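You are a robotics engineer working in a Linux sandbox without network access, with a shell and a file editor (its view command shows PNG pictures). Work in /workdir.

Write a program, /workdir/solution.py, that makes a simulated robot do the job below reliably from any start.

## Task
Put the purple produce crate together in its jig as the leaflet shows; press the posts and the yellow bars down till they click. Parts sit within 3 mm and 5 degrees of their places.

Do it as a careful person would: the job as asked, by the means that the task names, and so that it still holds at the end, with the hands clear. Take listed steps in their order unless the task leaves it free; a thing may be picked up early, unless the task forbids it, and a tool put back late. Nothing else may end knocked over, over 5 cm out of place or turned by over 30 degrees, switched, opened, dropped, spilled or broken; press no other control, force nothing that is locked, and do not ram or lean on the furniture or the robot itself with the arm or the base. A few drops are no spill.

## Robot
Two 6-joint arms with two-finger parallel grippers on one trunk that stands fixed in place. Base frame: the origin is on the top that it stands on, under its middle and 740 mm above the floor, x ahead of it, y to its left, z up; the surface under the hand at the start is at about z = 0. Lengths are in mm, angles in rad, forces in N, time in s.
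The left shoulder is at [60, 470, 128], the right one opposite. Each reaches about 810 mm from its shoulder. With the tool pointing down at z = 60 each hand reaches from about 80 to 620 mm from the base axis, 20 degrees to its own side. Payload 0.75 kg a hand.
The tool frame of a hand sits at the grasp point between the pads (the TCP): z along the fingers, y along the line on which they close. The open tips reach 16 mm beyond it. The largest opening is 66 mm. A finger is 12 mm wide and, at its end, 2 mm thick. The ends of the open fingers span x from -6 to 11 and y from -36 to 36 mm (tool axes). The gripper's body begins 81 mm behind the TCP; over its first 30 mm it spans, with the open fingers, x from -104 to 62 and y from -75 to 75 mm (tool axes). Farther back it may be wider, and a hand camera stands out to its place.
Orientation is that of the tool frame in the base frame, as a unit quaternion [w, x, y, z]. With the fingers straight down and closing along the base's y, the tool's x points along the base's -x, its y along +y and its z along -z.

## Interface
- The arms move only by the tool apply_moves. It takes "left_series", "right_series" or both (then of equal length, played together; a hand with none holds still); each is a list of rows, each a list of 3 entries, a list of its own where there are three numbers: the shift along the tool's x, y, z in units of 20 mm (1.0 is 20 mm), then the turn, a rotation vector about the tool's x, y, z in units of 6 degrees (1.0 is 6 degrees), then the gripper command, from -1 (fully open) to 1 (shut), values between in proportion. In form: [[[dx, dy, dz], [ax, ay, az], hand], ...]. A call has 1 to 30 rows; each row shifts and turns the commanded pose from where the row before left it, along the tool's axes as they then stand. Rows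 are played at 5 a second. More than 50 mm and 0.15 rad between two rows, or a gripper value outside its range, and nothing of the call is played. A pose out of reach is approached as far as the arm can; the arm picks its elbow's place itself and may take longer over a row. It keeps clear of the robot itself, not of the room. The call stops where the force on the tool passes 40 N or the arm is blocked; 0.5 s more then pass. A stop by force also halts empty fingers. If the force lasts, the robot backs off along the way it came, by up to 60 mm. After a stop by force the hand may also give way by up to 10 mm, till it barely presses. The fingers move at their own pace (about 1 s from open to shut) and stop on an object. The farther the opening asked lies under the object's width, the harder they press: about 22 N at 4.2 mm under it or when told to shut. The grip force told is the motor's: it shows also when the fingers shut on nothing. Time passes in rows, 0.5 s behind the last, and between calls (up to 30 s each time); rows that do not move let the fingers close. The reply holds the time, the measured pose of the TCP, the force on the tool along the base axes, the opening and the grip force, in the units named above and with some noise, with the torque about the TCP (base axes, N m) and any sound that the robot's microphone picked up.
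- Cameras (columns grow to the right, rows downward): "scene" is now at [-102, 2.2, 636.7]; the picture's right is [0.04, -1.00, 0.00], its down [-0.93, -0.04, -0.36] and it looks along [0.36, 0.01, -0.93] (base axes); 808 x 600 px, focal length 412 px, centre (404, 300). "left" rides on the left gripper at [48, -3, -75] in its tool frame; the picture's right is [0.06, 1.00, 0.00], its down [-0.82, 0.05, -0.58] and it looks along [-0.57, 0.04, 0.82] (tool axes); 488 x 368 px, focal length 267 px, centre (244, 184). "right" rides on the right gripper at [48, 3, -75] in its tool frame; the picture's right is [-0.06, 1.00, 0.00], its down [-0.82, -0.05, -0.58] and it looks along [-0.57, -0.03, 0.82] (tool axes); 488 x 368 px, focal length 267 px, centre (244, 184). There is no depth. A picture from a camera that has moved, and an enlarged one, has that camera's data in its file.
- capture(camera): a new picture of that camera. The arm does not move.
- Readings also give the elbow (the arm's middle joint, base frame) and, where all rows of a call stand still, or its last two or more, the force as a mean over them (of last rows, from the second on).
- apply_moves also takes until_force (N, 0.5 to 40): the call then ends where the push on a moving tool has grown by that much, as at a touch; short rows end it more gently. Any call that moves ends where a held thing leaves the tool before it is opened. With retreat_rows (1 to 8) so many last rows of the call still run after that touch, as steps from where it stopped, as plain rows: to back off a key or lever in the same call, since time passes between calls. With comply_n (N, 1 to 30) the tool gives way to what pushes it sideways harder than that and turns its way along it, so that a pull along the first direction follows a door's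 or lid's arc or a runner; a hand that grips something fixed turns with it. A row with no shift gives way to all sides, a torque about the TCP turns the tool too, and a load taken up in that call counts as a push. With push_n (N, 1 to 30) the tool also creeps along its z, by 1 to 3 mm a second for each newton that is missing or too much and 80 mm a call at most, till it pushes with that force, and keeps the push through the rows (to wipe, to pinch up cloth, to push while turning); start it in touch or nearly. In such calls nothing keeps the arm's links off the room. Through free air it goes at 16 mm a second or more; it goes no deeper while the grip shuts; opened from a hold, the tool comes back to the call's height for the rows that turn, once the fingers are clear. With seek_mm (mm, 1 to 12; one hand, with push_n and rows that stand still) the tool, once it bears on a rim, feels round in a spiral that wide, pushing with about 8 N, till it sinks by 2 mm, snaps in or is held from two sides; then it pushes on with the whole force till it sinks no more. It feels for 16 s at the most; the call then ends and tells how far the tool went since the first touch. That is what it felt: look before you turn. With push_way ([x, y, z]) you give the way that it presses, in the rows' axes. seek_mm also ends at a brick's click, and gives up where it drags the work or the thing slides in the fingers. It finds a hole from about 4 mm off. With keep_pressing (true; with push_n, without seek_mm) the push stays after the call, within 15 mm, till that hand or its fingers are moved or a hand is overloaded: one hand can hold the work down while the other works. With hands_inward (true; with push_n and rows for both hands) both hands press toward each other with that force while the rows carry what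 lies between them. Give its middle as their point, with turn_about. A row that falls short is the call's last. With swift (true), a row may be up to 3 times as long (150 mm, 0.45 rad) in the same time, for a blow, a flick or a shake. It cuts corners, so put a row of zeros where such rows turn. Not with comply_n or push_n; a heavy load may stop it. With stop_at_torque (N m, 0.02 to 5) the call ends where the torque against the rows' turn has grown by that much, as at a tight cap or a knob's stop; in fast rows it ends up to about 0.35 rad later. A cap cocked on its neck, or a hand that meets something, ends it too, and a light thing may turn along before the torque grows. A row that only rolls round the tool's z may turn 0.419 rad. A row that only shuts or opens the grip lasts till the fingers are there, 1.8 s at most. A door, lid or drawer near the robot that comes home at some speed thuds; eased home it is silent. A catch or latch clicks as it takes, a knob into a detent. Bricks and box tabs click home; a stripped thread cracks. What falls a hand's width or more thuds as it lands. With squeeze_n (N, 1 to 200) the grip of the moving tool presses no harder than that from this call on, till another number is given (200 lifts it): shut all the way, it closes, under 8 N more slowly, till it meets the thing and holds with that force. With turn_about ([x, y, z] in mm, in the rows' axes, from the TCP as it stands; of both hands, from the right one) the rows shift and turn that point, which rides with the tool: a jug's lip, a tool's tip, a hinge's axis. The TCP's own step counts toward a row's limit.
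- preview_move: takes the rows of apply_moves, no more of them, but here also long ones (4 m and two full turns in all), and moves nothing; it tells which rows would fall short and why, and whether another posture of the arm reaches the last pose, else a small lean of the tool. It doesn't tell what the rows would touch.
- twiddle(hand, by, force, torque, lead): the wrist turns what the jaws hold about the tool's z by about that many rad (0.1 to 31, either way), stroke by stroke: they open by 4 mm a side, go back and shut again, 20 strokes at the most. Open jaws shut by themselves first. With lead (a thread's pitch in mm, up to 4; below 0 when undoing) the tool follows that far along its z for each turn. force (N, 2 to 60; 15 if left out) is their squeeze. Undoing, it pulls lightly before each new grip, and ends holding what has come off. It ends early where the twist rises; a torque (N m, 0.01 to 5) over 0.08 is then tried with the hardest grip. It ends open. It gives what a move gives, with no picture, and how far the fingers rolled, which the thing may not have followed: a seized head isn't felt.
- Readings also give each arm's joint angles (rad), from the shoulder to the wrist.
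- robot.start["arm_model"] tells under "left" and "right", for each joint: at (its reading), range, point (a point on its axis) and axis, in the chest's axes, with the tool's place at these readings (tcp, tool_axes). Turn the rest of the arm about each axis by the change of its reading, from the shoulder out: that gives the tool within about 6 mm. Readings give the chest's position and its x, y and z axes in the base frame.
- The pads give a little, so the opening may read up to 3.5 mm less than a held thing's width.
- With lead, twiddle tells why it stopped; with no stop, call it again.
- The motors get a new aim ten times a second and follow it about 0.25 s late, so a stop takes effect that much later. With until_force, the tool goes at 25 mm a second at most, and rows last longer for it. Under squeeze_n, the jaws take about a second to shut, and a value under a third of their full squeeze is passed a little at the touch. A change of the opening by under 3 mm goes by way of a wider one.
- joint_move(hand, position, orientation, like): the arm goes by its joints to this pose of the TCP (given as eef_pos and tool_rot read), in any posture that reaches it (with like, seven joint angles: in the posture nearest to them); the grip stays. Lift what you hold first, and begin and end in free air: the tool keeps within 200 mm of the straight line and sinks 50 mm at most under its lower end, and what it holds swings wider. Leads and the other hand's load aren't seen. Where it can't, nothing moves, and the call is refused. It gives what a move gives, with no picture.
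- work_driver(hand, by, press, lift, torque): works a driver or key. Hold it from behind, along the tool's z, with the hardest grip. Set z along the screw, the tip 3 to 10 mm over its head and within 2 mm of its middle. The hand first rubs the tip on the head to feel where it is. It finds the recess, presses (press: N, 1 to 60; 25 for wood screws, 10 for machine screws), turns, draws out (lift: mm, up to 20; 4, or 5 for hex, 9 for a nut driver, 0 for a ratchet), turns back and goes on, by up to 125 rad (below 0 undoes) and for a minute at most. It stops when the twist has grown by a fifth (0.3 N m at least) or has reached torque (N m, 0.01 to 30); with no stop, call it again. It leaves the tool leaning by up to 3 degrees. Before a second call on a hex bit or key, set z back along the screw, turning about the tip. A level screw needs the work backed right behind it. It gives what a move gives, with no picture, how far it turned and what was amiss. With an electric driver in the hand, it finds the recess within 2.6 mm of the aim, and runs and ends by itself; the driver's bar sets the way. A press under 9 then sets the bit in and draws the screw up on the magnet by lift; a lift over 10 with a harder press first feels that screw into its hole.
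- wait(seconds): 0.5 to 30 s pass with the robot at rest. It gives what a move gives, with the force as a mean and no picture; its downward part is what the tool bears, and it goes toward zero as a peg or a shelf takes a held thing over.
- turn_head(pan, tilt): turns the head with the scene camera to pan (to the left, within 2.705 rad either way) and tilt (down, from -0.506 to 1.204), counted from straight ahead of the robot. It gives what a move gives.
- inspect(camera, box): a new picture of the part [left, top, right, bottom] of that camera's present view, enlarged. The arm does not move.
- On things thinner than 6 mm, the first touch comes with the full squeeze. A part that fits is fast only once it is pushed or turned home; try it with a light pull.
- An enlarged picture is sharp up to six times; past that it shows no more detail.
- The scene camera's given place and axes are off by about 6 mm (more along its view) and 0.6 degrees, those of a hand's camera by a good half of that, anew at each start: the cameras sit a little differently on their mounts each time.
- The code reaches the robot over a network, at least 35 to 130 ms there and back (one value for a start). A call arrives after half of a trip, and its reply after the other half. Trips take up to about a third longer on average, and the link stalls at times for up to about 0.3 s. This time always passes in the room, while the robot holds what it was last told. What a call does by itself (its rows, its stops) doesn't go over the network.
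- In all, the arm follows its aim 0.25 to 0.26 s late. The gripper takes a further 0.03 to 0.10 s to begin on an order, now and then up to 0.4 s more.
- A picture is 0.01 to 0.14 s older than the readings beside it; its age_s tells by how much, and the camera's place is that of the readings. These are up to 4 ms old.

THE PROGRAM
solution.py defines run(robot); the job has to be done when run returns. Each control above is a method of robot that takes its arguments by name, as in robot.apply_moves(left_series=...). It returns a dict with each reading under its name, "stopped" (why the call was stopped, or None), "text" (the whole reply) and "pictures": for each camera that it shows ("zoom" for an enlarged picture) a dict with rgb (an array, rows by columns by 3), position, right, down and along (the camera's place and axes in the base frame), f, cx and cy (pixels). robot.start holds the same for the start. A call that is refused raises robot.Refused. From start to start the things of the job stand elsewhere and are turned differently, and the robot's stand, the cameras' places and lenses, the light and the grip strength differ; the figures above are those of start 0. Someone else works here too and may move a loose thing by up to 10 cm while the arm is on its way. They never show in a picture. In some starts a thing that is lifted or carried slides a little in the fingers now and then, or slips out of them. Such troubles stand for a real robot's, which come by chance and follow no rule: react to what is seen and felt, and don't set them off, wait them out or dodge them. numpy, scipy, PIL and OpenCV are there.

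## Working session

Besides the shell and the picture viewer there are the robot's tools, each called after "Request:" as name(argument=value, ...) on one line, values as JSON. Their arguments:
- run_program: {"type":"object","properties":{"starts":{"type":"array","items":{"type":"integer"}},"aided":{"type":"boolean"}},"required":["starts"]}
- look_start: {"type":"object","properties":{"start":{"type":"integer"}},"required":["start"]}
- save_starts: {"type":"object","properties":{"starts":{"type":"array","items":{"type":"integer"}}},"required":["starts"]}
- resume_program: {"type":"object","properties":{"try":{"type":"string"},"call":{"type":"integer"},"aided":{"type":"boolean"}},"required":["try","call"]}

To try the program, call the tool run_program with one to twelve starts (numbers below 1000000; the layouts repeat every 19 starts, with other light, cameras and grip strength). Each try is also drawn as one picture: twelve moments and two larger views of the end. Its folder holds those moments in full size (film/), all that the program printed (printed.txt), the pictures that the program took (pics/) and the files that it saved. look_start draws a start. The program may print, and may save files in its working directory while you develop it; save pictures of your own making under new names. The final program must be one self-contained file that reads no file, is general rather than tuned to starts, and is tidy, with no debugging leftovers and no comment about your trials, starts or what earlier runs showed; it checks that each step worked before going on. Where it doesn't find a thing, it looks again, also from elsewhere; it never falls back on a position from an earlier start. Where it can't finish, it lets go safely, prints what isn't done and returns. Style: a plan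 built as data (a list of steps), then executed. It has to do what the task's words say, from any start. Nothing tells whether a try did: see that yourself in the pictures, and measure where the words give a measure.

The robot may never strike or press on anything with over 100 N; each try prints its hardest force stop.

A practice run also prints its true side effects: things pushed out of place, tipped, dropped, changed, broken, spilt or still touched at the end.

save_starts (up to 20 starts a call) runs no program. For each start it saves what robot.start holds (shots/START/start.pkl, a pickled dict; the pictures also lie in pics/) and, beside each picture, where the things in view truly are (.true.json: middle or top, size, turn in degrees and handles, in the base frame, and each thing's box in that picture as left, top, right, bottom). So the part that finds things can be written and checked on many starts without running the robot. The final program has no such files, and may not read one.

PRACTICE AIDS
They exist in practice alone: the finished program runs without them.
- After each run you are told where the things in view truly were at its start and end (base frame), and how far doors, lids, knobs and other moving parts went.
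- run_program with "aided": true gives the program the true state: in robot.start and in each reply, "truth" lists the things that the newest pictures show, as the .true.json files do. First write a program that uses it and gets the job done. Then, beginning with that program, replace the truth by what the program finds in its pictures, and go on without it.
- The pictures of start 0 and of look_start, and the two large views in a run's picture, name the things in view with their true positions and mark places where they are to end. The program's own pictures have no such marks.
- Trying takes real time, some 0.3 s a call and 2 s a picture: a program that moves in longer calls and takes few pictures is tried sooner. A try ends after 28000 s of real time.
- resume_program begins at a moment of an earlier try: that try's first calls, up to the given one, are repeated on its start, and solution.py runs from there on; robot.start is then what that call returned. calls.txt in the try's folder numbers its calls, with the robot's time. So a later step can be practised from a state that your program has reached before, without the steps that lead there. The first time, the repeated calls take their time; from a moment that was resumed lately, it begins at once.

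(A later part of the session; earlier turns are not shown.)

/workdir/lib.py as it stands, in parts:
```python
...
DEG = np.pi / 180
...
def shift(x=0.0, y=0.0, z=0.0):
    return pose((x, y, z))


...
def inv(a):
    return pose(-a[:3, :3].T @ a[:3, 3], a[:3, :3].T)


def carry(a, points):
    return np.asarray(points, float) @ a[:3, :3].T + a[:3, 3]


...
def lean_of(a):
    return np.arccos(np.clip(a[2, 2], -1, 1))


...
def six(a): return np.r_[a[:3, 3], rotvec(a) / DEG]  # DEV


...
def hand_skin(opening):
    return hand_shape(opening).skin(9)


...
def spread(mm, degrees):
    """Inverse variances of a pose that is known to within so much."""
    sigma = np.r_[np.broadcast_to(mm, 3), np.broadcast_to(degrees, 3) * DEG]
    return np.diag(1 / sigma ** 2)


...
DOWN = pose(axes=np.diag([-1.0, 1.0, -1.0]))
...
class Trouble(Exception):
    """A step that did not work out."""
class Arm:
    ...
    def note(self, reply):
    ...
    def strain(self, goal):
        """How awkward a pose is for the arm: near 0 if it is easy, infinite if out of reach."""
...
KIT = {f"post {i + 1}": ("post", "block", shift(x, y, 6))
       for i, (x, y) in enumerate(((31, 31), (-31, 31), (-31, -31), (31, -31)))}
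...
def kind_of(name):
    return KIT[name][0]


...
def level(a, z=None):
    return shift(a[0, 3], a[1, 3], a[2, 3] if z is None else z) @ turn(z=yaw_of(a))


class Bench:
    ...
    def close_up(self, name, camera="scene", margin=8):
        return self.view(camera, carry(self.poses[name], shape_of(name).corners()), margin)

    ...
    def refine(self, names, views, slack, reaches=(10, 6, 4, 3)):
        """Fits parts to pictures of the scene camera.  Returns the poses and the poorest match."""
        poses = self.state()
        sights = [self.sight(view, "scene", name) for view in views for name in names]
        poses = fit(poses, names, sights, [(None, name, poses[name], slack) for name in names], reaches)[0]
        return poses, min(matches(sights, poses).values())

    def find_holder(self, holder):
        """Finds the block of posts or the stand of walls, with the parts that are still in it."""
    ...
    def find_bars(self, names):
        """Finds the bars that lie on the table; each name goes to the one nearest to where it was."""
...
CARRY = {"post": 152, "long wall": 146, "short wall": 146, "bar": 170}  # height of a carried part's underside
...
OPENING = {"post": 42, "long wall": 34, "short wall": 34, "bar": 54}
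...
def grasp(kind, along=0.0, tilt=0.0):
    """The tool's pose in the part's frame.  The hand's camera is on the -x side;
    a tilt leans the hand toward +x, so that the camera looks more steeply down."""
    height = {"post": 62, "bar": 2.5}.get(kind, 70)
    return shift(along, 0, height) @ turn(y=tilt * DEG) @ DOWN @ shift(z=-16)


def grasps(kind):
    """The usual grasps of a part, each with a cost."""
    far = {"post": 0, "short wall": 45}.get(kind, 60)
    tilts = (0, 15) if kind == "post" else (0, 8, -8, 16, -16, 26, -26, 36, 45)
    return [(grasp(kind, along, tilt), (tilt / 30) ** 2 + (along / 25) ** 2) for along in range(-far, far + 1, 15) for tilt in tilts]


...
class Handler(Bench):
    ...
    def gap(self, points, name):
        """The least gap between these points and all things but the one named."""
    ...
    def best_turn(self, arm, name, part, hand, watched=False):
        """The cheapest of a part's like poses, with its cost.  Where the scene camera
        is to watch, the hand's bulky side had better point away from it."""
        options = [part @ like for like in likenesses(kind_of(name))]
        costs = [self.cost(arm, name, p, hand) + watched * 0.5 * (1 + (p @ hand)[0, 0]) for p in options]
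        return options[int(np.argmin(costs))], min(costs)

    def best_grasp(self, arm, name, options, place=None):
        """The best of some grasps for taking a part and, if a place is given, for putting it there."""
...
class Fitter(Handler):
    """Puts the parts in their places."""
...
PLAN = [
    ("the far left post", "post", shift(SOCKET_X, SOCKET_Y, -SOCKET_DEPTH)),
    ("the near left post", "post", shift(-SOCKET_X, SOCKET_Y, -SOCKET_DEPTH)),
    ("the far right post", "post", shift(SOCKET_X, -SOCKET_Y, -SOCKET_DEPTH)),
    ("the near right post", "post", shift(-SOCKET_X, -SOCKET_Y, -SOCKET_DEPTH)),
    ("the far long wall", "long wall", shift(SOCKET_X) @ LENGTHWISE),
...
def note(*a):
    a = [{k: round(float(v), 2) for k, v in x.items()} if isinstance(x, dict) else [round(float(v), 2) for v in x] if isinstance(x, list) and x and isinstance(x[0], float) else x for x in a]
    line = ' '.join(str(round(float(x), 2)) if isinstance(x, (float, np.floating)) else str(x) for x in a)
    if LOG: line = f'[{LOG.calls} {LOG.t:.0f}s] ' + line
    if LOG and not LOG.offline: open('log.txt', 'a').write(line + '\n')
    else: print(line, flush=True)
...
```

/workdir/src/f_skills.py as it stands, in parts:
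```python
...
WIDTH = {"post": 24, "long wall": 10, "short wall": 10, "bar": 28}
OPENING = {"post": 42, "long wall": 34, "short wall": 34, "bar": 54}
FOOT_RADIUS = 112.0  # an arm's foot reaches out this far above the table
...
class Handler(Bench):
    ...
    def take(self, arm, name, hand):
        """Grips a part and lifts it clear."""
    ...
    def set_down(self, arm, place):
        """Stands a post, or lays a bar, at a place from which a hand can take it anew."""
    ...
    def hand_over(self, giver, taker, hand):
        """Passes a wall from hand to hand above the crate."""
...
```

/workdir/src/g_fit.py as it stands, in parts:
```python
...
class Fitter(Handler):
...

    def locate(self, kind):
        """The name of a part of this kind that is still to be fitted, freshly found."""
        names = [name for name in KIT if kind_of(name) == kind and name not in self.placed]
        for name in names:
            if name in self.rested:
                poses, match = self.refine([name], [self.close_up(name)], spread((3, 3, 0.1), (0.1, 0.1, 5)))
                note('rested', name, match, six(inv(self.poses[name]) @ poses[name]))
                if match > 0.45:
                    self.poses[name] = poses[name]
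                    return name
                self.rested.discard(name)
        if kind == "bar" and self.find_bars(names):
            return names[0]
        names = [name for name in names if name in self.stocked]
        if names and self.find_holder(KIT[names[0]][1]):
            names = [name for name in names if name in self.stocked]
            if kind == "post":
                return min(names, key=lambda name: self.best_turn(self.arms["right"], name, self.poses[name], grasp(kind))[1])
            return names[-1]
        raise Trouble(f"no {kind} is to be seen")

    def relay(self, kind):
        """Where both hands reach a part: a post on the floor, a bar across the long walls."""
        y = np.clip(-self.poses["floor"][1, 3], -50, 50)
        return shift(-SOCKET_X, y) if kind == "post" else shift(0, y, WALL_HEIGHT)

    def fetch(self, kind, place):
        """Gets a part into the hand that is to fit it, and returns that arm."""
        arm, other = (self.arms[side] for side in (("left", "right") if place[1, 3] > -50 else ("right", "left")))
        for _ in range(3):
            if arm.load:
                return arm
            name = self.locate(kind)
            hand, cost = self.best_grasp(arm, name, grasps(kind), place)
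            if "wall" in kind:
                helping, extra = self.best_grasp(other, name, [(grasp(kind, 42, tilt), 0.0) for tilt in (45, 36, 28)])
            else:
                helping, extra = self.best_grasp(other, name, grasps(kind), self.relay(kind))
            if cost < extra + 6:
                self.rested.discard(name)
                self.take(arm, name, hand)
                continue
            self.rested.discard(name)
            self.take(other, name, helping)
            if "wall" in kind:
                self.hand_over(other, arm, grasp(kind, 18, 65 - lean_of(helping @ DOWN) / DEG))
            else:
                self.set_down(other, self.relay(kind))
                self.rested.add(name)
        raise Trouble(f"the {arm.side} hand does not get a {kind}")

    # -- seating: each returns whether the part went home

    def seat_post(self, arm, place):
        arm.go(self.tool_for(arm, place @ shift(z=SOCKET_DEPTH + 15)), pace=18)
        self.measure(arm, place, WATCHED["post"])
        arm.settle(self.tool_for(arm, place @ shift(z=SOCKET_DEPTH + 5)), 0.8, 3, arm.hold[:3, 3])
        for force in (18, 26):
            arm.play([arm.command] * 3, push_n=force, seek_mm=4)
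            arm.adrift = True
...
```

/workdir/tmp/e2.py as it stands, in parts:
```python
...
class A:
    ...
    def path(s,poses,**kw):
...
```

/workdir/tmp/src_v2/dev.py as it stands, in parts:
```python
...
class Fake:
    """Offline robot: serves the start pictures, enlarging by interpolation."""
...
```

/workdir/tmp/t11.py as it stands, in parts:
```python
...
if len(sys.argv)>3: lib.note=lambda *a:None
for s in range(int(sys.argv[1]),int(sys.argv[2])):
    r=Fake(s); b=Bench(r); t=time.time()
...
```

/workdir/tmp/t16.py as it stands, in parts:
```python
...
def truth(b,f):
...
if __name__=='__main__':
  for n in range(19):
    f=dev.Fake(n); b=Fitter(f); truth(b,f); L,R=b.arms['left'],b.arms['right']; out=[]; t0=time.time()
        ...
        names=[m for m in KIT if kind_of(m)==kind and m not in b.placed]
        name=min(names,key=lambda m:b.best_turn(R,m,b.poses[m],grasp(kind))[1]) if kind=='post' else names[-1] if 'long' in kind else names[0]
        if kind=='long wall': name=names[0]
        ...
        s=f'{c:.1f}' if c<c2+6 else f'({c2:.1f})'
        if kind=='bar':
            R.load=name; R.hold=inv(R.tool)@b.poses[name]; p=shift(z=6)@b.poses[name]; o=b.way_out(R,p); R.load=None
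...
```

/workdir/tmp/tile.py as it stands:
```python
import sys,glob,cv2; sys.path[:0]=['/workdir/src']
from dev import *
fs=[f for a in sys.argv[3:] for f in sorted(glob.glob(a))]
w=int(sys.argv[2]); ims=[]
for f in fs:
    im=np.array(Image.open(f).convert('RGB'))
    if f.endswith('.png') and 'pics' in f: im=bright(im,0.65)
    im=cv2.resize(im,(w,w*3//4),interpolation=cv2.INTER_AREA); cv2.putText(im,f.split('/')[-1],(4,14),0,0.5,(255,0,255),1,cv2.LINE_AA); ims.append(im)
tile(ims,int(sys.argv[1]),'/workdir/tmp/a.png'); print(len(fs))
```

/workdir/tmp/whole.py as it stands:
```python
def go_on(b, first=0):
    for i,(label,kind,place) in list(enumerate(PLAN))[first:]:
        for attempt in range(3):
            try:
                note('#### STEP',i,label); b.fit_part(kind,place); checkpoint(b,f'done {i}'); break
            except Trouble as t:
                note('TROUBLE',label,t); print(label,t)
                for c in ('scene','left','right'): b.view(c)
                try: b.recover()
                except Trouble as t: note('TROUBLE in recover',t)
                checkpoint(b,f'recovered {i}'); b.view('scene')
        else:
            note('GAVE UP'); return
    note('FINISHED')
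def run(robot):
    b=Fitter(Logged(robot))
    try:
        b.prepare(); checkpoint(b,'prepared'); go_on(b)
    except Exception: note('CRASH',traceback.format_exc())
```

```bash
cd /workdir; cat > tmp/t21.py <<'EOF'
import sys; sys.path[:0]=['/workdir','/workdir/src','/workdir/tmp']
from t16 import *
def detail(b,arm,name,part,hand):
    p,c=b.best_turn(arm,name,part,hand); kind=kind_of(name)
    pts=carry(p@hand,hand_skin(OPENING[kind])); g=[b.gap(q[None],name) for q in pts[::3]]; k=int(np.argmin(g))*3
    return f'cost {c:.1f} strain {arm.strain(p@hand):.1f} {arm.strain(level(p,max(CARRY[kind],p[2,3]))@hand):.1f} gap {b.gap(pts,name):.1f} at {pts[k].round()} tool {hand_skin(OPENING[kind])[k].round()} part {six(p).round()}'
for n,step in ((7,7),(9,4),(10,9),(18,9)):
    f=dev.Fake(n); b=Fitter(f); truth(b,f); L,R=b.arms['left'],b.arms['right']
    for i,(label,kind,place) in enumerate(PLAN):
        names=[m for m in KIT if kind_of(m)==kind and m not in b.placed]; name=names[0]
        arm,other=(L,R) if place[1,3]>-50 else (R,L)
        if i==step:
            if step==7: h,c=b.best_grasp(other,name,[(grasp(kind,42,t),0) for t in (45,36,28)]); arm=other
            else: h,c=b.best_grasp(arm,name,grasps(kind),place)
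            print(n,name,c,six(h@shift(z=16)@DOWN)); print('   take',detail(b,arm,name,b.poses[name],h))
            if step!=7: print('   put',detail(b,arm,name,b.poses['floor']@place,h))
            break
        b.placed[name]=place
EOF
python3 tmp/t21.py; python3 tmp/tile.py 2 700 shots/7/pics/000_scene.png shots/9/pics/000_scene.png shots/10/pics/000_scene.png shots/18/pics/000_scene.png
```

```text
7 short wall 2 17.212042013305155 [42.  0. 70.  0. 28.  0.]
   take cost 17.2 strain 0.2 0.2 gap 0.2 at [145. 115. 127.] tool [-110.   30.  -98.] part [ 283.  253.    8.   -0.   -0. -144.]
9 long wall 1 26.680699964852415 [60.  0. 70.  0. 36.  0.]
   take cost 17.4 strain 0.1 0.3 gap 0.2 at [178. 319.  96.] tool [-19. -39. -20.] part [ 78. 349.   8.   0.   0.   5.]
   put cost 2.1 strain 0.5 0.2 gap 5.6 at [291. 104. 123.] tool [-19. -17. -33.] part [274.   0.  24.   0.   0.  90.]
10 bar 2 6.325524795403425 [-45.    0.    2.5   0.   -8.    0. ]
   take cost 3.0 strain 2.5 2.2 gap 8.6 at [ 191. -228.   20.] tool [-10.  32.   0.] part [ 158. -264.    0.   -0.   -0.  -92.]
   put cost 0.0 strain 0.0 0.0 gap 17.6 at [146. -88. 124.] tool [ 7. 27. 11.] part [ 199. -115.  118.    0.    0.    0.]
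18 bar 2 16.307383294736166 [ 0.   0.   2.5  0.  -8.   0. ]
   take cost 16.2 strain 3.0 2.1 gap 1.2 at [ 168. -312.   23.] tool [10. 37. -6.] part [ 130. -322.    0.   -0.   -0.  -94.]
   put cost 0.0 strain 0.0 0.0 gap 22.1 at [ 191. -138.  124.] tool [ 7. 27. 11.] part [ 199. -165.  118.    0.    0.    0.]
4
```

View /workdir/tmp/a.png

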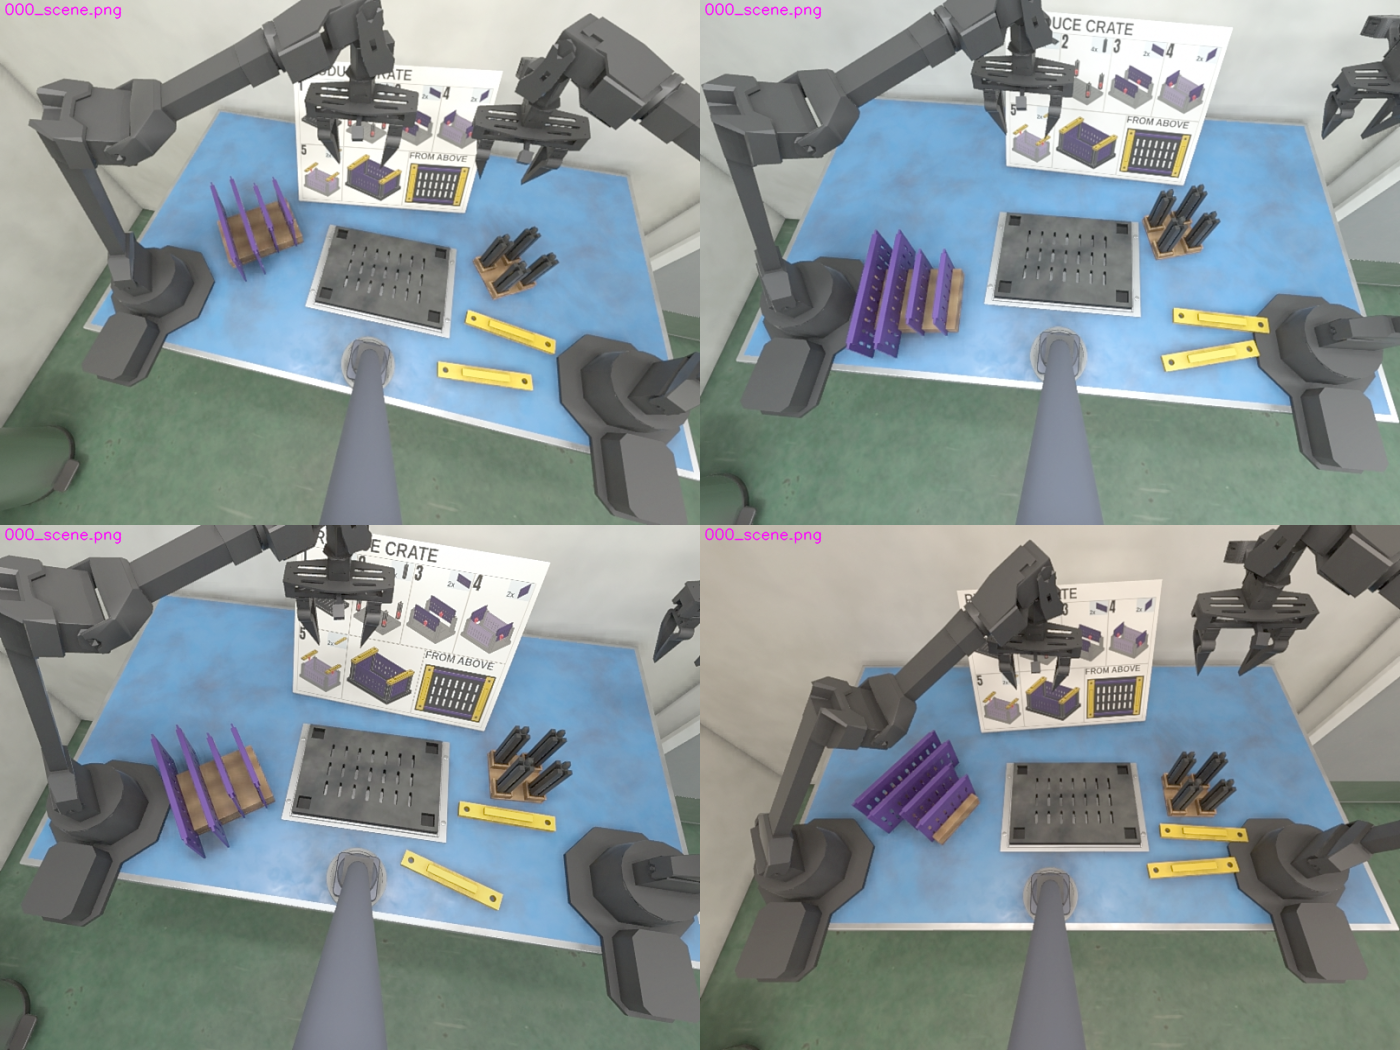

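```bash
cd /workdir; python3 - <<'EOF'
def sub(path, old, new):
    s=open(path).read(); assert s.count(old)==1,(path,old,s.count(old)); open(path,'w').write(s.replace(old,new))
g='src/g_fit.py'; f='src/f_skills.py'
sub(f,'OPENING = {"post": 42, "long wall": 34, "short wall": 34, "bar": 54}','OPENING = {"post": 42, "long wall": 28, "short wall": 30, "bar": 48}')
s=open(g).read()
a=s.index('    def locate(self'); b=s.index('    def relay(self')
s=s[:a]+'''    def locate(self, kind):
        """The names of parts of this kind that are still to be fitted, freshly found."""
        names = [name for name in KIT if kind_of(name) == kind and name not in self.placed]
        for name in names:
            if name in self.rested:
                poses, match = self.refine([name], [self.close_up(name)], spread((3, 3, 0.1), (0.1, 0.1, 5)))
                note('rested', name, match, six(inv(self.poses[name]) @ poses[name]))
                if match > 0.45:
                    self.poses[name] = poses[name]
                    return [name]
                self.rested.discard(name)
        if kind == "bar" and self.find_bars(names):
            return [name for name in names if name in self.poses]
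        names = [name for name in names if name in self.stocked]
        if names and self.find_holder(KIT[names[0]][1]):
            return names
        raise Trouble(f"no {kind} is to be seen")

'''+s[b:]
a=s.index('    def fetch(self'); b=s.index('    # -- seating')
s=s[:a]+'''    def ways(self, name, place, arm, other):
        """The ways of taking a part, by the arm that is to fit it or by the other: cost, arm and grasp."""
        kind = kind_of(name)
        hand, cost = self.best_grasp(arm, name, grasps(kind), place)
        if "wall" in kind:
            helping, extra = self.best_grasp(other, name, [(grasp(kind, 42, tilt), (45 - tilt) / 12) for tilt in (45, 36, 28, 20)])
        else:
            helping, extra = self.best_grasp(other, name, grasps(kind), self.relay(kind))
        return [(cost, name, arm, hand), (extra + 6, name, other, helping)]

    def fetch(self, kind, place):
        """Gets a part into the hand that is to fit it, and returns that arm."""
        arm, other = (self.arms[side] for side in (("left", "right") if place[1, 3] > -50 else ("right", "left")))
        for _ in range(3):
            if arm.load:
                return arm
            _, name, taker, hand = min((way for name in self.locate(kind) for way in self.ways(name, place, arm, other)), key=lambda way: way[0])
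            self.rested.discard(name)
            self.take(taker, name, hand)
            if taker is other and "wall" in kind:
                self.hand_over(other, arm, grasp(kind, 18, 65 - lean_of(hand @ DOWN) / DEG))
            elif taker is other:
                self.set_down(other, self.relay(kind))
                self.rested.add(name)
        raise Trouble(f"the {arm.side} hand does not get a {kind}")

'''+s[b:]
open(g,'w').write(s)
s=open('tmp/t16.py').read()
a=s.index("        name=min(names"); b=s.index("        if kind=='bar':")
s=s[:a]+'''        arm,other=(L,R) if place[1,3]>-50 else (R,L)
        c,name,tk,h=min((w for m in names for w in b.ways(m,place,arm,other)),key=lambda w:w[0])
        s=f'{c:.1f}' if tk is arm else f'({c-6:.1f})'
'''+s[b:]
s=s.replace('range(19)','range(int(sys.argv[1]),int(sys.argv[2]))')
open('tmp/t16.py','w').write(s)
EOF
./build.sh tmp/whole.py; (python3 tmp/t16.py 0 10 > tmp/o1.txt 2>&1 &  python3 tmp/t16.py 10 19 > tmp/o2.txt 2>&1; wait); cat tmp/o1.txt tmp/o2.txt
```

```text
0 (2.7) (0.9) 0.0 0.0 1.8 0.2 0.4 (0.5) (0.4) 0.4[39  0  0]g13 19s
1 (3.0) (0.9) 0.0 0.0 1.8 0.2 0.4 (0.9) (0.4) 0.7[55  0  0]g15 21s
2 (3.0) (0.9) 0.0 0.0 1.8 0.5 0.3 (0.4) (0.4)[11  0  0]g13 0.0 19s
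3 (3.0) (0.9) 0.5 0.1 1.8 0.5 0.5 (0.3) (0.4)[19  0  0]g15 0.2 20s
4 (3.1) (0.9) 0.0 0.0 1.7 0.4 0.4 (0.6) (0.4)[27  0  0]g15 2.0 22s
5 (3.4) (0.9) 0.0 0.0 1.8 0.5 0.5 (0.4) (0.4)[35  0  0]g14 0.0 20s
6 (3.1) (0.9) 0.0 0.0 1.8 0.4 0.6 (0.5) (0.4)[19  0  0]g13 0.1[15  0  0]g14 20s
7 (3.0) (0.9) 0.0 0.0 1.8 0.5 0.3 (2.2) (0.4) 0.0[7 0 0]g14 20s
8 (3.1) (0.9) 0.0 0.0 1.8 0.7 0.4 (0.3) (0.4) 0.3[51  0  0]g16 21s
9 (2.9) (0.9) 0.0 0.0 1.8 17.9 0.4 (0.3) (0.4)[23  0  0]g14 0.3[51  0  0]g16 24s
10 (3.1) (0.9) 0.0 0.0 1.8 1.2 0.6 (0.3) (0.4) 5.4 24s
11 (3.3) (0.9) 0.0 0.0 1.7 0.5 0.3 (1.1) (0.4) 0.5[51  0  0]g12 21s
12 (3.4) (0.9) 0.0 0.0 1.7 0.4 0.5 (0.5) (0.4) 0.3[47  0  0]g12 21s
13 (2.8) (0.9) 0.0 0.0 1.7 0.4 0.3 (0.6) (0.4)[15  0  0]g13 0.3[43  0  0]g13 20s
14 (2.9) (0.9) 0.0 0.0 1.7 0.4 0.5 (1.7) (0.4)[15  0  0]g12 0.0 19s
15 (2.8) (0.9) 0.0 1.3 1.7 0.4 0.6 (0.8) (0.4)[7 0 0]g14 0.0 19s
16 (3.1) (0.9) 0.0 0.0 1.8 0.4 0.6 (1.1) (0.4) 0.7[ -1 -10  10]g14 20s
17 (3.1) (0.9) 0.0 0.0 1.7 0.5 0.5 (0.9) (0.4)[11  0  0]g14 0.0 21s
18 (3.1) (0.9) 0.0 0.0 4.0 1.9 0.4 (1.7) (0.4)[31  0  0]g14 9.1[ 47 -10   0]g10 26s
```

Request:
run_program(starts=[47,56,45,48,40,41,43,44,46,50,51,52])

```text
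start 47: the program ran to its end; ended at 544 s after 323 calls; force stops 0; side effects: kd wall is still touched; picture: runs/016_start47/film.png
truly, at the start (base frame, mm): long crate wall middle [78.0, 349.0, 55.0], turned 5.0 degrees; long crate wall middle [82.0, 305.0, 55.0], turned 5.0 degrees; short crate wall middle [86.0, 261.0, 55.0], turned 5.0 degrees; short crate wall middle [90.0, 217.0, 55.0], turned 5.0 degrees; corner post middle [241.0, -203.0, 67.0], turned -74.0 degrees; corner post middle [301.0, -186.0, 67.0], turned -74.0 degrees; corner post middle [258.0, -262.0, 67.0], turned -74.0 degrees; corner post middle [318.0, -246.0, 67.0], turned -74.0 degrees; stacking bar middle [29.0, -279.0, 10.0], turned 14.0 degrees; stacking bar middle [97.0, -306.0, 10.0], turned -2.0 degrees; crate floor middle [199.0, 0.0, 14.0], turned -90.0 degrees; leaflet middle [520.0, -56.0, 133.0], turned -93.0 degrees; post block middle [279.0, -224.0, 10.0], turned -74.0 degrees; wall stand middle [84.0, 286.0, 15.0], turned -85.0 degrees
truly, at the end (base frame, mm): long crate wall middle [124.0, -1.0, 71.0], turned 90.0 degrees; long crate wall middle [273.0, -1.0, 71.0], turned -90.0 degrees; short crate wall middle [201.0, 1.0, 212.0], turned 90.0 degrees; short crate wall middle [199.0, 114.0, 71.0], turned -180.0 degrees; corner post middle [124.0, 114.0, 71.0], turned -89.0 degrees; corner post middle [274.0, -116.0, 71.0], turned -180.0 degrees; corner post middle [274.0, 114.0, 71.0], turned 0.0 degrees; corner post middle [124.0, -116.0, 71.0], turned -91.0 degrees; stacking bar middle [29.0, -279.0, 10.0], turned 14.0 degrees; stacking bar middle [97.0, -306.0, 10.0], turned -2.0 degrees; crate floor middle [199.0, -1.0, 14.0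], turned -90.0 degrees; post block middle [279.0, -224.0, 10.0], turned -74.0 degrees; wall stand middle [84.0, 286.0, 15.0], turned -85.0 degrees; leaflet middle [520.0, -56.0, 133.0], turned -93.0 degrees
the right short wall the right hand does not see short wall 2
the right short wall no short wall is to be seen
the right short wall no short wall is to be seen

start 56: the program ran to its end; ended at 734 s after 429 calls; force stops 0; side effects: none; picture: runs/016_start56/film.png
truly, at the start (base frame, mm): long crate wall middle [240.0, 314.0, 55.0], turned -35.0 degrees; long crate wall middle [215.0, 278.0, 55.0], turned -35.0 degrees; short crate wall middle [189.0, 243.0, 55.0], turned -35.0 degrees; short crate wall middle [164.0, 207.0, 55.0], turned -35.0 degrees; corner post middle [188.0, -276.0, 67.0], turned -91.0 degrees; corner post middle [250.0, -277.0, 67.0], turned -91.0 degrees; corner post middle [187.0, -338.0, 67.0], turned -91.0 degrees; corner post middle [249.0, -339.0, 67.0], turned -91.0 degrees; stacking bar middle [57.0, -285.0, 10.0], turned 4.0 degrees; stacking bar middle [130.0, -322.0, 10.0], turned -4.0 degrees; post block middle [219.0, -308.0, 10.0], turned -91.0 degrees; wall stand middle [204.0, 263.0, 15.0], turned -125.0 degrees; crate floor middle [199.0, -50.0, 14.0], turned -90.0 degrees; leaflet middle [509.0, -26.0, 133.0], turned -85.0 degrees
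truly, at the end (base frame, mm): long crate wall middle [124.0, -51.0, 71.0], turned -90.0 degrees; long crate wall middle [273.0, -50.0, 71.0], turned -90.0 degrees; short crate wall middle [199.0, -166.0, 71.0], turned 0.0 degrees; corner post middle [273.0, 65.0, 71.0], turned -90.0 degrees; corner post middle [273.0, -165.0, 71.0], turned -180.0 degrees; corner post middle [123.0, 64.0, 71.0], turned -90.0 degrees; corner post middle [123.0, -166.0, 71.0], turned -90.0 degrees; stacking bar middle [198.0, 64.0, 129.0], turned -90.0 degrees; stacking bar middle [198.0, -166.0, 129.0], turned -90.0 degrees; post block middle [219.0, -308.0, 10.0], turned -91.0 degrees; wall stand middle [203.0, 262.0, 15.0], turned -125.0 degrees

start 45: the program ran to its end; ended at 530 s after 321 calls; force stops 0; side effects: kd wall is still touched; picture: runs/016_start45/film.png
truly, at the start (base frame, mm): long crate wall middle [205.0, 360.0, 55.0], turned 36.0 degrees; long crate wall middle [231.0, 324.0, 55.0], turned 36.0 degrees; short crate wall middle [257.0, 289.0, 55.0], turned 36.0 degrees; short crate wall middle [283.0, 253.0, 55.0], turned 36.0 degrees; corner post middle [223.0, -249.0, 67.0], turned -61.0 degrees; corner post middle [277.0, -219.0, 67.0], turned -61.0 degrees; corner post middle [254.0, -303.0, 67.0], turned -61.0 degrees; corner post middle [308.0, -273.0, 67.0], turned -61.0 degrees; stacking bar middle [33.0, -225.0, 10.0], turned 5.0 degrees; stacking bar middle [132.0, -273.0, 10.0], turned -8.0 degrees; leaflet middle [481.0, 54.0, 133.0], turned -82.0 degrees; post block middle [266.0, -261.0, 10.0], turned -61.0 degrees; crate floor middle [199.0, 0.0, 14.0], turned -90.0 degrees; wall stand middle [242.0,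 308.0, 15.0], turned -54.0 degrees
truly, at the end (base frame, mm): long crate wall middle [123.0, 0.0, 71.0], turned -90.0 degrees; long crate wall middle [273.0, -1.0, 71.0], turned 90.0 degrees; short crate wall middle [201.0, 5.0, 206.0], turned -90.0 degrees; short crate wall middle [198.0, 114.0, 71.0], turned 0.0 degrees; corner post middle [273.0, -116.0, 71.0], turned -179.0 degrees; corner post middle [123.0, 114.0, 71.0], turned 90.0 degrees; corner post middle [123.0, -116.0, 71.0], turned -91.0 degrees; corner post middle [273.0, 114.0, 71.0], turned 90.0 degrees; stacking bar middle [33.0, -225.0, 10.0], turned 5.0 degrees; stacking bar middle [132.0, -273.0, 10.0], turned -8.0 degrees; crate floor middle [198.0, -1.0, 14.0], turned -90.0 degrees; post block middle [265.0, -261.0, 10.0], turned -60.0 degrees; leaflet middle [481.0, 54.0, 133.0], turned -82.0 degrees; wall stand middle [242.0, 309.0, 15.0], turned -54.0 degrees
the right short wall short wall 1 is not seen in the hand
the right short wall no short wall is to be seen
the right short wall no short wall is to be seen

start 48: the program ran to its end; ended at 540 s after 336 calls; force stops 0; side effects: kd wall is still touched; picture: runs/016_start48/film.png
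truly, at the start (base frame, mm): long crate wall middle [91.0, 330.0, 55.0], turned 35.0 degrees; long crate wall middle [116.0, 294.0, 55.0], turned 35.0 degrees; short crate wall middle [141.0, 258.0, 55.0], turned 35.0 degrees; short crate wall middle [165.0, 222.0, 55.0], turned 35.0 degrees; corner post middle [213.0, -256.0, 67.0], turned -87.0 degrees; corner post middle [274.0, -253.0, 67.0], turned -87.0 degrees; corner post middle [215.0, -318.0, 67.0], turned -87.0 degrees; corner post middle [277.0, -315.0, 67.0], turned -87.0 degrees; stacking bar middle [27.0, -163.0, 10.0], turned -17.0 degrees; stacking bar middle [158.0, -264.0, 10.0], turned -2.0 degrees; leaflet middle [458.0, -25.0, 133.0], turned -95.0 degrees; crate floor middle [199.0, 0.0, 14.0], turned -90.0 degrees; post block middle [245.0, -285.0, 10.0], turned -87.0 degrees; wall stand middle [127.0, 278.0, 15.0], turned -55.0 degrees
truly, at the end (base frame, mm): long crate wall middle [124.0, 0.0, 71.0], turned -90.0 degrees; long crate wall middle [274.0, 0.0, 71.0], turned -90.0 degrees; short crate wall middle [228.0, -118.0, 177.0], turned -169.0 degrees; short crate wall middle [200.0, 115.0, 71.0], turned 180.0 degrees; corner post middle [124.0, -115.0, 71.0], turned 179.0 degrees; corner post middle [274.0, -115.0, 71.0], turned -90.0 degrees; corner post middle [124.0, 115.0, 71.0], turned 180.0 degrees; corner post middle [274.0, 115.0, 71.0], turned -90.0 degrees; stacking bar middle [27.0, -163.0, 10.0], turned -17.0 degrees; stacking bar middle [158.0, -264.0, 10.0], turned -2.0 degrees; crate floor middle [199.0, 0.0, 14.0], turned -90.0 degrees; post block middle [245.0, -285.0, 10.0], turned -87.0 degrees; leaflet middle [458.0, -25.0, 133.0], turned -95.0 degrees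; wall stand middle [126.0, 278.0, 15.0], turned -55.0 degrees
the right short wall short wall 1 is not seen in the hand
the right short wall short wall 1 is not seen in the hand
the right short wall short wall 1 is not seen in the hand

start 40: the program ran to its end; ended at 704 s after 412 calls; force stops 0; side effects: none; picture: runs/016_start40/film.png
truly, at the start (base frame, mm): long crate wall middle [168.0, 368.0, 55.0], turned 15.0 degrees; long crate wall middle [180.0, 325.0, 55.0], turned 15.0 degrees; short crate wall middle [191.0, 283.0, 55.0], turned 15.0 degrees; short crate wall middle [202.0, 240.0, 55.0], turned 15.0 degrees; corner post middle [250.0, -265.0, 67.0], turned -116.0 degrees; corner post middle [306.0, -292.0, 67.0], turned -116.0 degrees; corner post middle [223.0, -321.0, 67.0], turned -116.0 degrees; corner post middle [279.0, -348.0, 67.0], turned -116.0 degrees; stacking bar middle [25.0, -269.0, 10.0], turned 7.0 degrees; stacking bar middle [124.0, -257.0, 10.0], turned -7.0 degrees; leaflet middle [502.0, 80.0, 133.0], turned -86.0 degrees; crate floor middle [199.0, 0.0, 14.0], turned -90.0 degrees; post block middle [265.0, -307.0, 10.0], turned -116.0 degrees; wall stand middle [184.0, 307.0, 15.0], turned -75.0 degrees
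truly, at the end (base frame, mm): long crate wall middle [123.0, -1.0, 71.0], turned 90.0 degrees; long crate wall middle [273.0, -1.0, 71.0], turned -90.0 degrees; short crate wall middle [197.0, -116.0, 71.0], turned 0.0 degrees; short crate wall middle [199.0, 114.0, 71.0], turned 0.0 degrees; corner post middle [123.0, -116.0, 71.0], turned 179.0 degrees; corner post middle [273.0, -116.0, 71.0], turned -90.0 degrees; corner post middle [273.0, 114.0, 71.0], turned -90.0 degrees; corner post middle [123.0, 114.0, 71.0], turned -180.0 degrees; stacking bar middle [198.0, 114.0, 129.0], turned -90.0 degrees; stacking bar middle [198.0, -116.0, 129.0], turned -90.0 degrees; post block middle [265.0, -307.0, 10.0], turned -116.0 degrees; wall stand middle [184.0, 307.0, 15.0], turned -75.0 degrees

start 41: the program ran to its end; ended at 393 s after 237 calls; force stops 0; side effects: kd wall is still touched; picture: runs/016_start41/film.png
truly, at the start (base frame, mm): long crate wall middle [121.0, 333.0, 55.0], turned 11.0 degrees; long crate wall middle [129.0, 290.0, 55.0], turned 11.0 degrees; short crate wall middle [137.0, 247.0, 55.0], turned 11.0 degrees; short crate wall middle [145.0, 204.0, 55.0], turned 11.0 degrees; corner post middle [300.0, -251.0, 67.0], turned -95.0 degrees; corner post middle [362.0, -257.0, 67.0], turned -95.0 degrees; corner post middle [295.0, -313.0, 67.0], turned -95.0 degrees; corner post middle [356.0, -319.0, 67.0], turned -95.0 degrees; stacking bar middle [51.0, -173.0, 10.0], turned 5.0 degrees; stacking bar middle [193.0, -322.0, 10.0], turned -28.0 degrees; leaflet middle [466.0, 57.0, 133.0], turned -96.0 degrees; post block middle [328.0, -285.0, 10.0], turned -95.0 degrees; crate floor middle [199.0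, 0.0, 14.0], turned -90.0 degrees; wall stand middle [133.0, 271.0, 15.0], turned -79.0 degrees
truly, at the end (base frame, mm): long crate wall middle [121.0, 334.0, 55.0], turned 11.0 degrees; long crate wall middle [272.0, -4.0, 198.0], turned -94.0 degrees; short crate wall middle [137.0, 247.0, 55.0], turned 11.0 degrees; short crate wall middle [145.0, 204.0, 55.0], turned 11.0 degrees; corner post middle [123.0, 115.0, 71.0], turned 91.0 degrees; corner post middle [273.0, -115.0, 71.0], turned 90.0 degrees; corner post middle [273.0, 115.0, 71.0], turned 90.0 degrees; corner post middle [123.0, -115.0, 71.0], turned 90.0 degrees; stacking bar middle [51.0, -173.0, 10.0], turned 5.0 degrees; stacking bar middle [193.0, -322.0, 10.0], turned -28.0 degrees; crate floor middle [198.0, 0.0, 14.0], turned -90.0 degrees; leaflet middle [466.0, 57.0, 133.0], turned -96.0 degrees; post block middle [328.0, -285.0, 10.0], turned -95.0 degrees; wall stand middle [132.0, 272.0, 15.0], turned -79.0 degrees
the far long wall long wall 1 is not seen in the hand
the far long wall long wall 1 is not seen in the hand
the far long wall long wall 1 is not seen in the hand

start 43: the program ran to its end; ended at 586 s after 348 calls; force stops 0; side effects: kd wall is still touched; picture: runs/016_start43/film.png
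truly, at the start (base frame, mm): long crate wall middle [110.0, 335.0, 55.0], turned -11.0 degrees; long crate wall middle [102.0, 291.0, 55.0], turned -11.0 degrees; short crate wall middle [94.0, 248.0, 55.0], turned -11.0 degrees; short crate wall middle [86.0, 205.0, 55.0], turned -11.0 degrees; corner post middle [186.0, -265.0, 67.0], turned -83.0 degrees; corner post middle [247.0, -257.0, 67.0], turned -83.0 degrees; corner post middle [194.0, -326.0, 67.0], turned -83.0 degrees; corner post middle [255.0, -318.0, 67.0], turned -83.0 degrees; stacking bar middle [13.0, -296.0, 10.0], turned 16.0 degrees; stacking bar middle [99.0, -252.0, 10.0], turned -10.0 degrees; crate floor middle [199.0, 0.0, 14.0], turned -90.0 degrees; leaflet middle [447.0, 122.0, 133.0], turned -90.0 degrees; post block middle [220.0, -292.0, 10.0], turned -83.0 degrees; wall stand middle [99.0, 272.0, 15.0], turned -101.0 degrees
truly, at the end (base frame, mm): long crate wall middle [123.0, 0.0, 71.0], turned 90.0 degrees; long crate wall middle [273.0, -1.0, 71.0], turned -90.0 degrees; short crate wall middle [200.0, -117.0, 204.0], turned 176.0 degrees; short crate wall middle [198.0, 115.0, 71.0], turned 0.0 degrees; corner post middle [123.0, 115.0, 71.0], turned -89.0 degrees; corner post middle [273.0, -115.0, 71.0], turned 180.0 degrees; corner post middle [273.0, 115.0, 71.0], turned 179.0 degrees; corner post middle [123.0, -115.0, 71.0], turned -91.0 degrees; stacking bar middle [13.0, -296.0, 10.0], turned 16.0 degrees; stacking bar middle [99.0, -252.0, 10.0], turned -10.0 degrees; crate floor middle [198.0, 0.0, 14.0], turned -90.0 degrees; post block middle [220.0, -292.0, 10.0], turned -83.0 degrees; wall stand middle [99.0, 272.0, 15.0], turned -101.0 degrees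; leaflet middle [447.0, 122.0, 133.0], turned -90.0 degrees
the right short wall short wall 2 is not seen in the hand
the right short wall short wall 2 is not seen in the hand
the right short wall short wall 2 is not seen in the hand

start 44: the program ran to its end; ended at 755 s after 441 calls; force stops 0; side effects: none; picture: runs/016_start44/film.png
truly, at the start (base frame, mm): long crate wall middle [213.0, 326.0, 55.0], turned 4.0 degrees; long crate wall middle [217.0, 282.0, 55.0], turned 4.0 degrees; short crate wall middle [220.0, 238.0, 55.0], turned 4.0 degrees; short crate wall middle [224.0, 195.0, 55.0], turned 4.0 degrees; corner post middle [203.0, -187.0, 67.0], turned -91.0 degrees; corner post middle [265.0, -188.0, 67.0], turned -91.0 degrees; corner post middle [202.0, -249.0, 67.0], turned -91.0 degrees; corner post middle [264.0, -250.0, 67.0], turned -91.0 degrees; stacking bar middle [24.0, -272.0, 10.0], turned 12.0 degrees; stacking bar middle [117.0, -282.0, 10.0], turned -16.0 degrees; leaflet middle [515.0, 32.0, 133.0], turned -86.0 degrees; post block middle [234.0, -218.0, 10.0], turned -91.0 degrees; crate floor middle [199.0, 0.0, 14.0], turned -90.0 degrees; wall stand middle [218.0, 263.0, 15.0], turned -86.0 degrees
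truly, at the end (base frame, mm): long crate wall middle [124.0, 0.0, 71.0], turned -90.0 degrees; long crate wall middle [274.0, 0.0, 71.0], turned -90.0 degrees; short crate wall middle [199.0, -115.0, 71.0], turned 0.0 degrees; short crate wall middle [200.0, 115.0, 71.0], turned 0.0 degrees; corner post middle [124.0, -115.0, 71.0], turned 179.0 degrees; corner post middle [274.0, -115.0, 71.0], turned -90.0 degrees; corner post middle [124.0, 115.0, 71.0], turned -180.0 degrees; corner post middle [274.0, 115.0, 71.0], turned -90.0 degrees; stacking bar middle [199.0, -115.0, 129.0], turned -90.0 degrees; stacking bar middle [199.0, 115.0, 129.0], turned -90.0 degrees; wall stand middle [218.0, 263.0, 15.0], turned -86.0 degrees; post block middle [234.0, -218.0, 10.0], turned -91.0 degrees
the right bar stopped in row 9 (right hand): the held thing left the tool; the commanded pose is now the measured one

start 46: the program ran to its end; ended at 347 s after 226 calls; force stops 0; side effects: kd wall is still touched; picture: runs/016_start46/film.png
truly, at the start (base frame, mm): long crate wall middle [113.0, 333.0, 55.0], turned 2.0 degrees; long crate wall middle [115.0, 289.0, 55.0], turned 2.0 degrees; short crate wall middle [117.0, 245.0, 55.0], turned 2.0 degrees; short crate wall middle [119.0, 201.0, 55.0], turned 2.0 degrees; corner post middle [175.0, -286.0, 67.0], turned -90.0 degrees; corner post middle [237.0, -286.0, 67.0], turned -90.0 degrees; corner post middle [176.0, -348.0, 67.0], turned -90.0 degrees; corner post middle [238.0, -348.0, 67.0], turned -90.0 degrees; stacking bar middle [22.0, -258.0, 10.0], turned -7.0 degrees; stacking bar middle [89.0, -304.0, 10.0], turned 3.0 degrees; leaflet middle [468.0, -82.0, 133.0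], turned -98.0 degrees; crate floor middle [199.0, 0.0, 14.0], turned -90.0 degrees; post block middle [207.0, -317.0, 10.0], turned -90.0 degrees; wall stand middle [116.0, 270.0, 15.0], turned -88.0 degrees
truly, at the end (base frame, mm): long crate wall middle [113.0, 333.0, 55.0], turned 2.0 degrees; long crate wall middle [271.0, -3.0, 193.0], turned -94.0 degrees; short crate wall middle [117.0, 245.0, 55.0], turned 2.0 degrees; short crate wall middle [119.0, 201.0, 55.0], turned 2.0 degrees; corner post middle [123.0, -115.0, 71.0], turned 179.0 degrees; corner post middle [273.0, -115.0, 71.0], turned -90.0 degrees; corner post middle [273.0, 115.0, 71.0], turned -90.0 degrees; corner post middle [123.0, 115.0, 71.0], turned -179.0 degrees; stacking bar middle [22.0, -258.0, 10.0], turned -7.0 degrees; stacking bar middle [89.0, -304.0, 10.0], turned 3.0 degrees; crate floor middle [198.0, 0.0, 14.0], turned -90.0 degrees; leaflet middle [468.0, -82.0, 133.0], turned -98.0 degrees; post block middle [207.0, -317.0, 10.0], turned -90.0 degrees; wall stand middle [116.0, 270.0, 15.0], turned -88.0 degrees
the far long wall long wall 1 is not seen in the hand
the far long wall long wall 1 is not seen in the hand
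the far long wall long wall 1 is not seen in the hand

start 50: the program ran to its end; ended at 422 s after 257 calls; force stops 0; side effects: none; picture: runs/016_start50/film.png
truly, at the start (base frame, mm): long crate wall middle [196.0, 338.0, 55.0], turned -11.0 degrees; long crate wall middle [188.0, 294.0, 55.0], turned -11.0 degrees; short crate wall middle [180.0, 251.0, 55.0], turned -11.0 degrees; short crate wall middle [172.0, 208.0, 55.0], turned -11.0 degrees; corner post middle [286.0, -185.0, 67.0], turned -103.0 degrees; corner post middle [346.0, -199.0, 67.0], turned -103.0 degrees; corner post middle [272.0, -245.0, 67.0], turned -103.0 degrees; corner post middle [332.0, -259.0, 67.0], turned -103.0 degrees; stacking bar middle [49.0, -303.0, 10.0], turned 9.0 degrees; stacking bar middle [148.0, -267.0, 10.0], turned 27.0 degrees; post block middle [309.0, -222.0, 10.0], turned -103.0 degrees; leaflet middle [514.0, 33.0, 133.0], turned -86.0 degrees; crate floor middle [199.0, 0.0, 14.0], turned -90.0 degrees; wall stand middle [184.0, 275.0, 15.0], turned -101.0 degrees
truly, at the end (base frame, mm): long crate wall middle [247.0, 358.0, 31.0], turned 20.0 degrees; long crate wall middle [274.0, -1.0, 71.0], turned -90.0 degrees; short crate wall middle [180.0, 251.0, 55.0], turned -11.0 degrees; short crate wall middle [172.0, 208.0, 55.0], turned -11.0 degrees; corner post middle [274.0, -116.0, 71.0], turned -90.0 degrees; corner post middle [124.0, -115.0, 71.0], turned 179.0 degrees; corner post middle [125.0, 115.0, 71.0], turned -179.0 degrees; corner post middle [275.0, 114.0, 71.0], turned 90.0 degrees; stacking bar middle [49.0, -303.0, 10.0], turned 9.0 degrees; stacking bar middle [148.0, -267.0, 10.0], turned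 27.0 degrees; wall stand middle [184.0, 275.0, 15.0], turned -101.0 degrees; post block middle [309.0, -222.0, 10.0], turned -103.0 degrees
the near long wall stopped in row 7 (left hand): the held thing left the tool; the commanded pose is now the measured one
the near long wall no long wall is to be seen
the near long wall no long wall is to be seen

start 51: the program ran to its end; ended at 368 s after 226 calls; force stops 0; side effects: kd wall is still touched; picture: runs/016_start51/film.png
truly, at the start (base frame, mm): long crate wall middle [236.0, 348.0, 55.0], turned -5.0 degrees; long crate wall middle [232.0, 304.0, 55.0], turned -5.0 degrees; short crate wall middle [228.0, 260.0, 55.0], turned -5.0 degrees; short crate wall middle [224.0, 216.0, 55.0], turned -5.0 degrees; corner post middle [207.0, -261.0, 67.0], turned -117.0 degrees; corner post middle [262.0, -289.0, 67.0], turned -117.0 degrees; corner post middle [178.0, -316.0, 67.0], turned -117.0 degrees; corner post middle [234.0, -344.0, 67.0], turned -117.0 degrees; stacking bar middle [40.0, -297.0, 10.0], turned -13.0 degrees; stacking bar middle [116.0, -279.0, 10.0], turned 5.0 degrees; crate floor middle [199.0, 0.0, 14.0], turned -90.0 degrees; leaflet middle [494.0, -124.0, 133.0], turned -92.0 degrees; wall stand middle [230.0, 285.0, 15.0], turned -95.0 degrees; post block middle [220.0, -303.0, 10.0], turned -117.0 degrees
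truly, at the end (base frame, mm): long crate wall middle [236.0, 348.0, 55.0], turned -5.0 degrees; long crate wall middle [275.0, -1.0, 192.0], turned -90.0 degrees; short crate wall middle [228.0, 260.0, 55.0], turned -5.0 degrees; short crate wall middle [224.0, 216.0, 55.0], turned -5.0 degrees; corner post middle [122.0, -116.0, 78.0], turned 180.0 degrees; corner post middle [272.0, -116.0, 72.0], turned -90.0 degrees; corner post middle [272.0, 114.0, 72.0], turned -90.0 degrees; corner post middle [122.0, 114.0, 78.0], turned -180.0 degrees; stacking bar middle [40.0, -297.0, 10.0], turned -13.0 degrees; stacking bar middle [116.0, -279.0, 10.0], turned 5.0 degrees; crate floor middle [194.0, -1.0, 18.0], turned -90.0 degrees; post block middle [220.0, -303.0, 10.0], turned -117.0 degrees; leaflet middle [494.0, -124.0, 133.0], turned -92.0 degrees; wall stand middle [230.0, 285.0, 15.0], turned -95.0 degrees
the far long wall long wall 1 is not seen in the hand
the far long wall long wall 1 is not seen in the hand
the far long wall long wall 1 is not seen in the hand

start 52: the program ran to its end; ended at 53 s after 32 calls; force stops 0; side effects: none; picture: runs/016_start52/film.png
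truly, at the start (base frame, mm): long crate wall middle [261.0, 369.0, 55.0], turned -20.0 degrees; long crate wall middle [246.0, 327.0, 55.0], turned -20.0 degrees; short crate wall middle [231.0, 286.0, 55.0], turned -20.0 degrees; short crate wall middle [216.0, 245.0, 55.0], turned -20.0 degrees; corner post middle [266.0, -277.0, 67.0], turned -74.0 degrees; corner post middle [325.0, -260.0, 67.0], turned -74.0 degrees; corner post middle [282.0, -337.0, 67.0], turned -74.0 degrees; corner post middle [342.0, -320.0, 67.0], turned -74.0 degrees; stacking bar middle [20.0, -274.0, 10.0], turned -4.0 degrees; stacking bar middle [181.0, -275.0, 10.0], turned 16.0 degrees; leaflet middle [525.0, -12.0, 133.0], turned -91.0 degrees; crate floor middle [199.0, 0.0, 14.0], turned -90.0 degrees; post block middle [304.0, -299.0, 10.0], turned -74.0 degrees; wall stand middle [239.0, 309.0, 15.0], turned -110.0 degrees
truly, at the end (base frame, mm): long crate wall middle [261.0, 369.0, 55.0], turned -20.0 degrees; long crate wall middle [246.0, 327.0, 55.0], turned -20.0 degrees; short crate wall middle [231.0, 286.0, 55.0], turned -20.0 degrees; short crate wall middle [216.0, 245.0, 55.0], turned -20.0 degrees; corner post middle [266.0, -277.0, 67.0], turned -74.0 degrees; corner post middle [325.0, -260.0, 67.0], turned -74.0 degrees; corner post middle [282.0, -337.0, 67.0], turned -74.0 degrees; corner post middle [342.0, -320.0, 67.0], turned -74.0 degrees; stacking bar middle [20.0, -274.0, 10.0], turned -4.0 degrees; stacking bar middle [181.0, -275.0, 10.0], turned 16.0 degrees; wall stand middle [239.0, 309.0, 15.0], turned -110.0 degrees; post block middle [304.0, -299.0, 10.0], turned -74.0 degrees
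```

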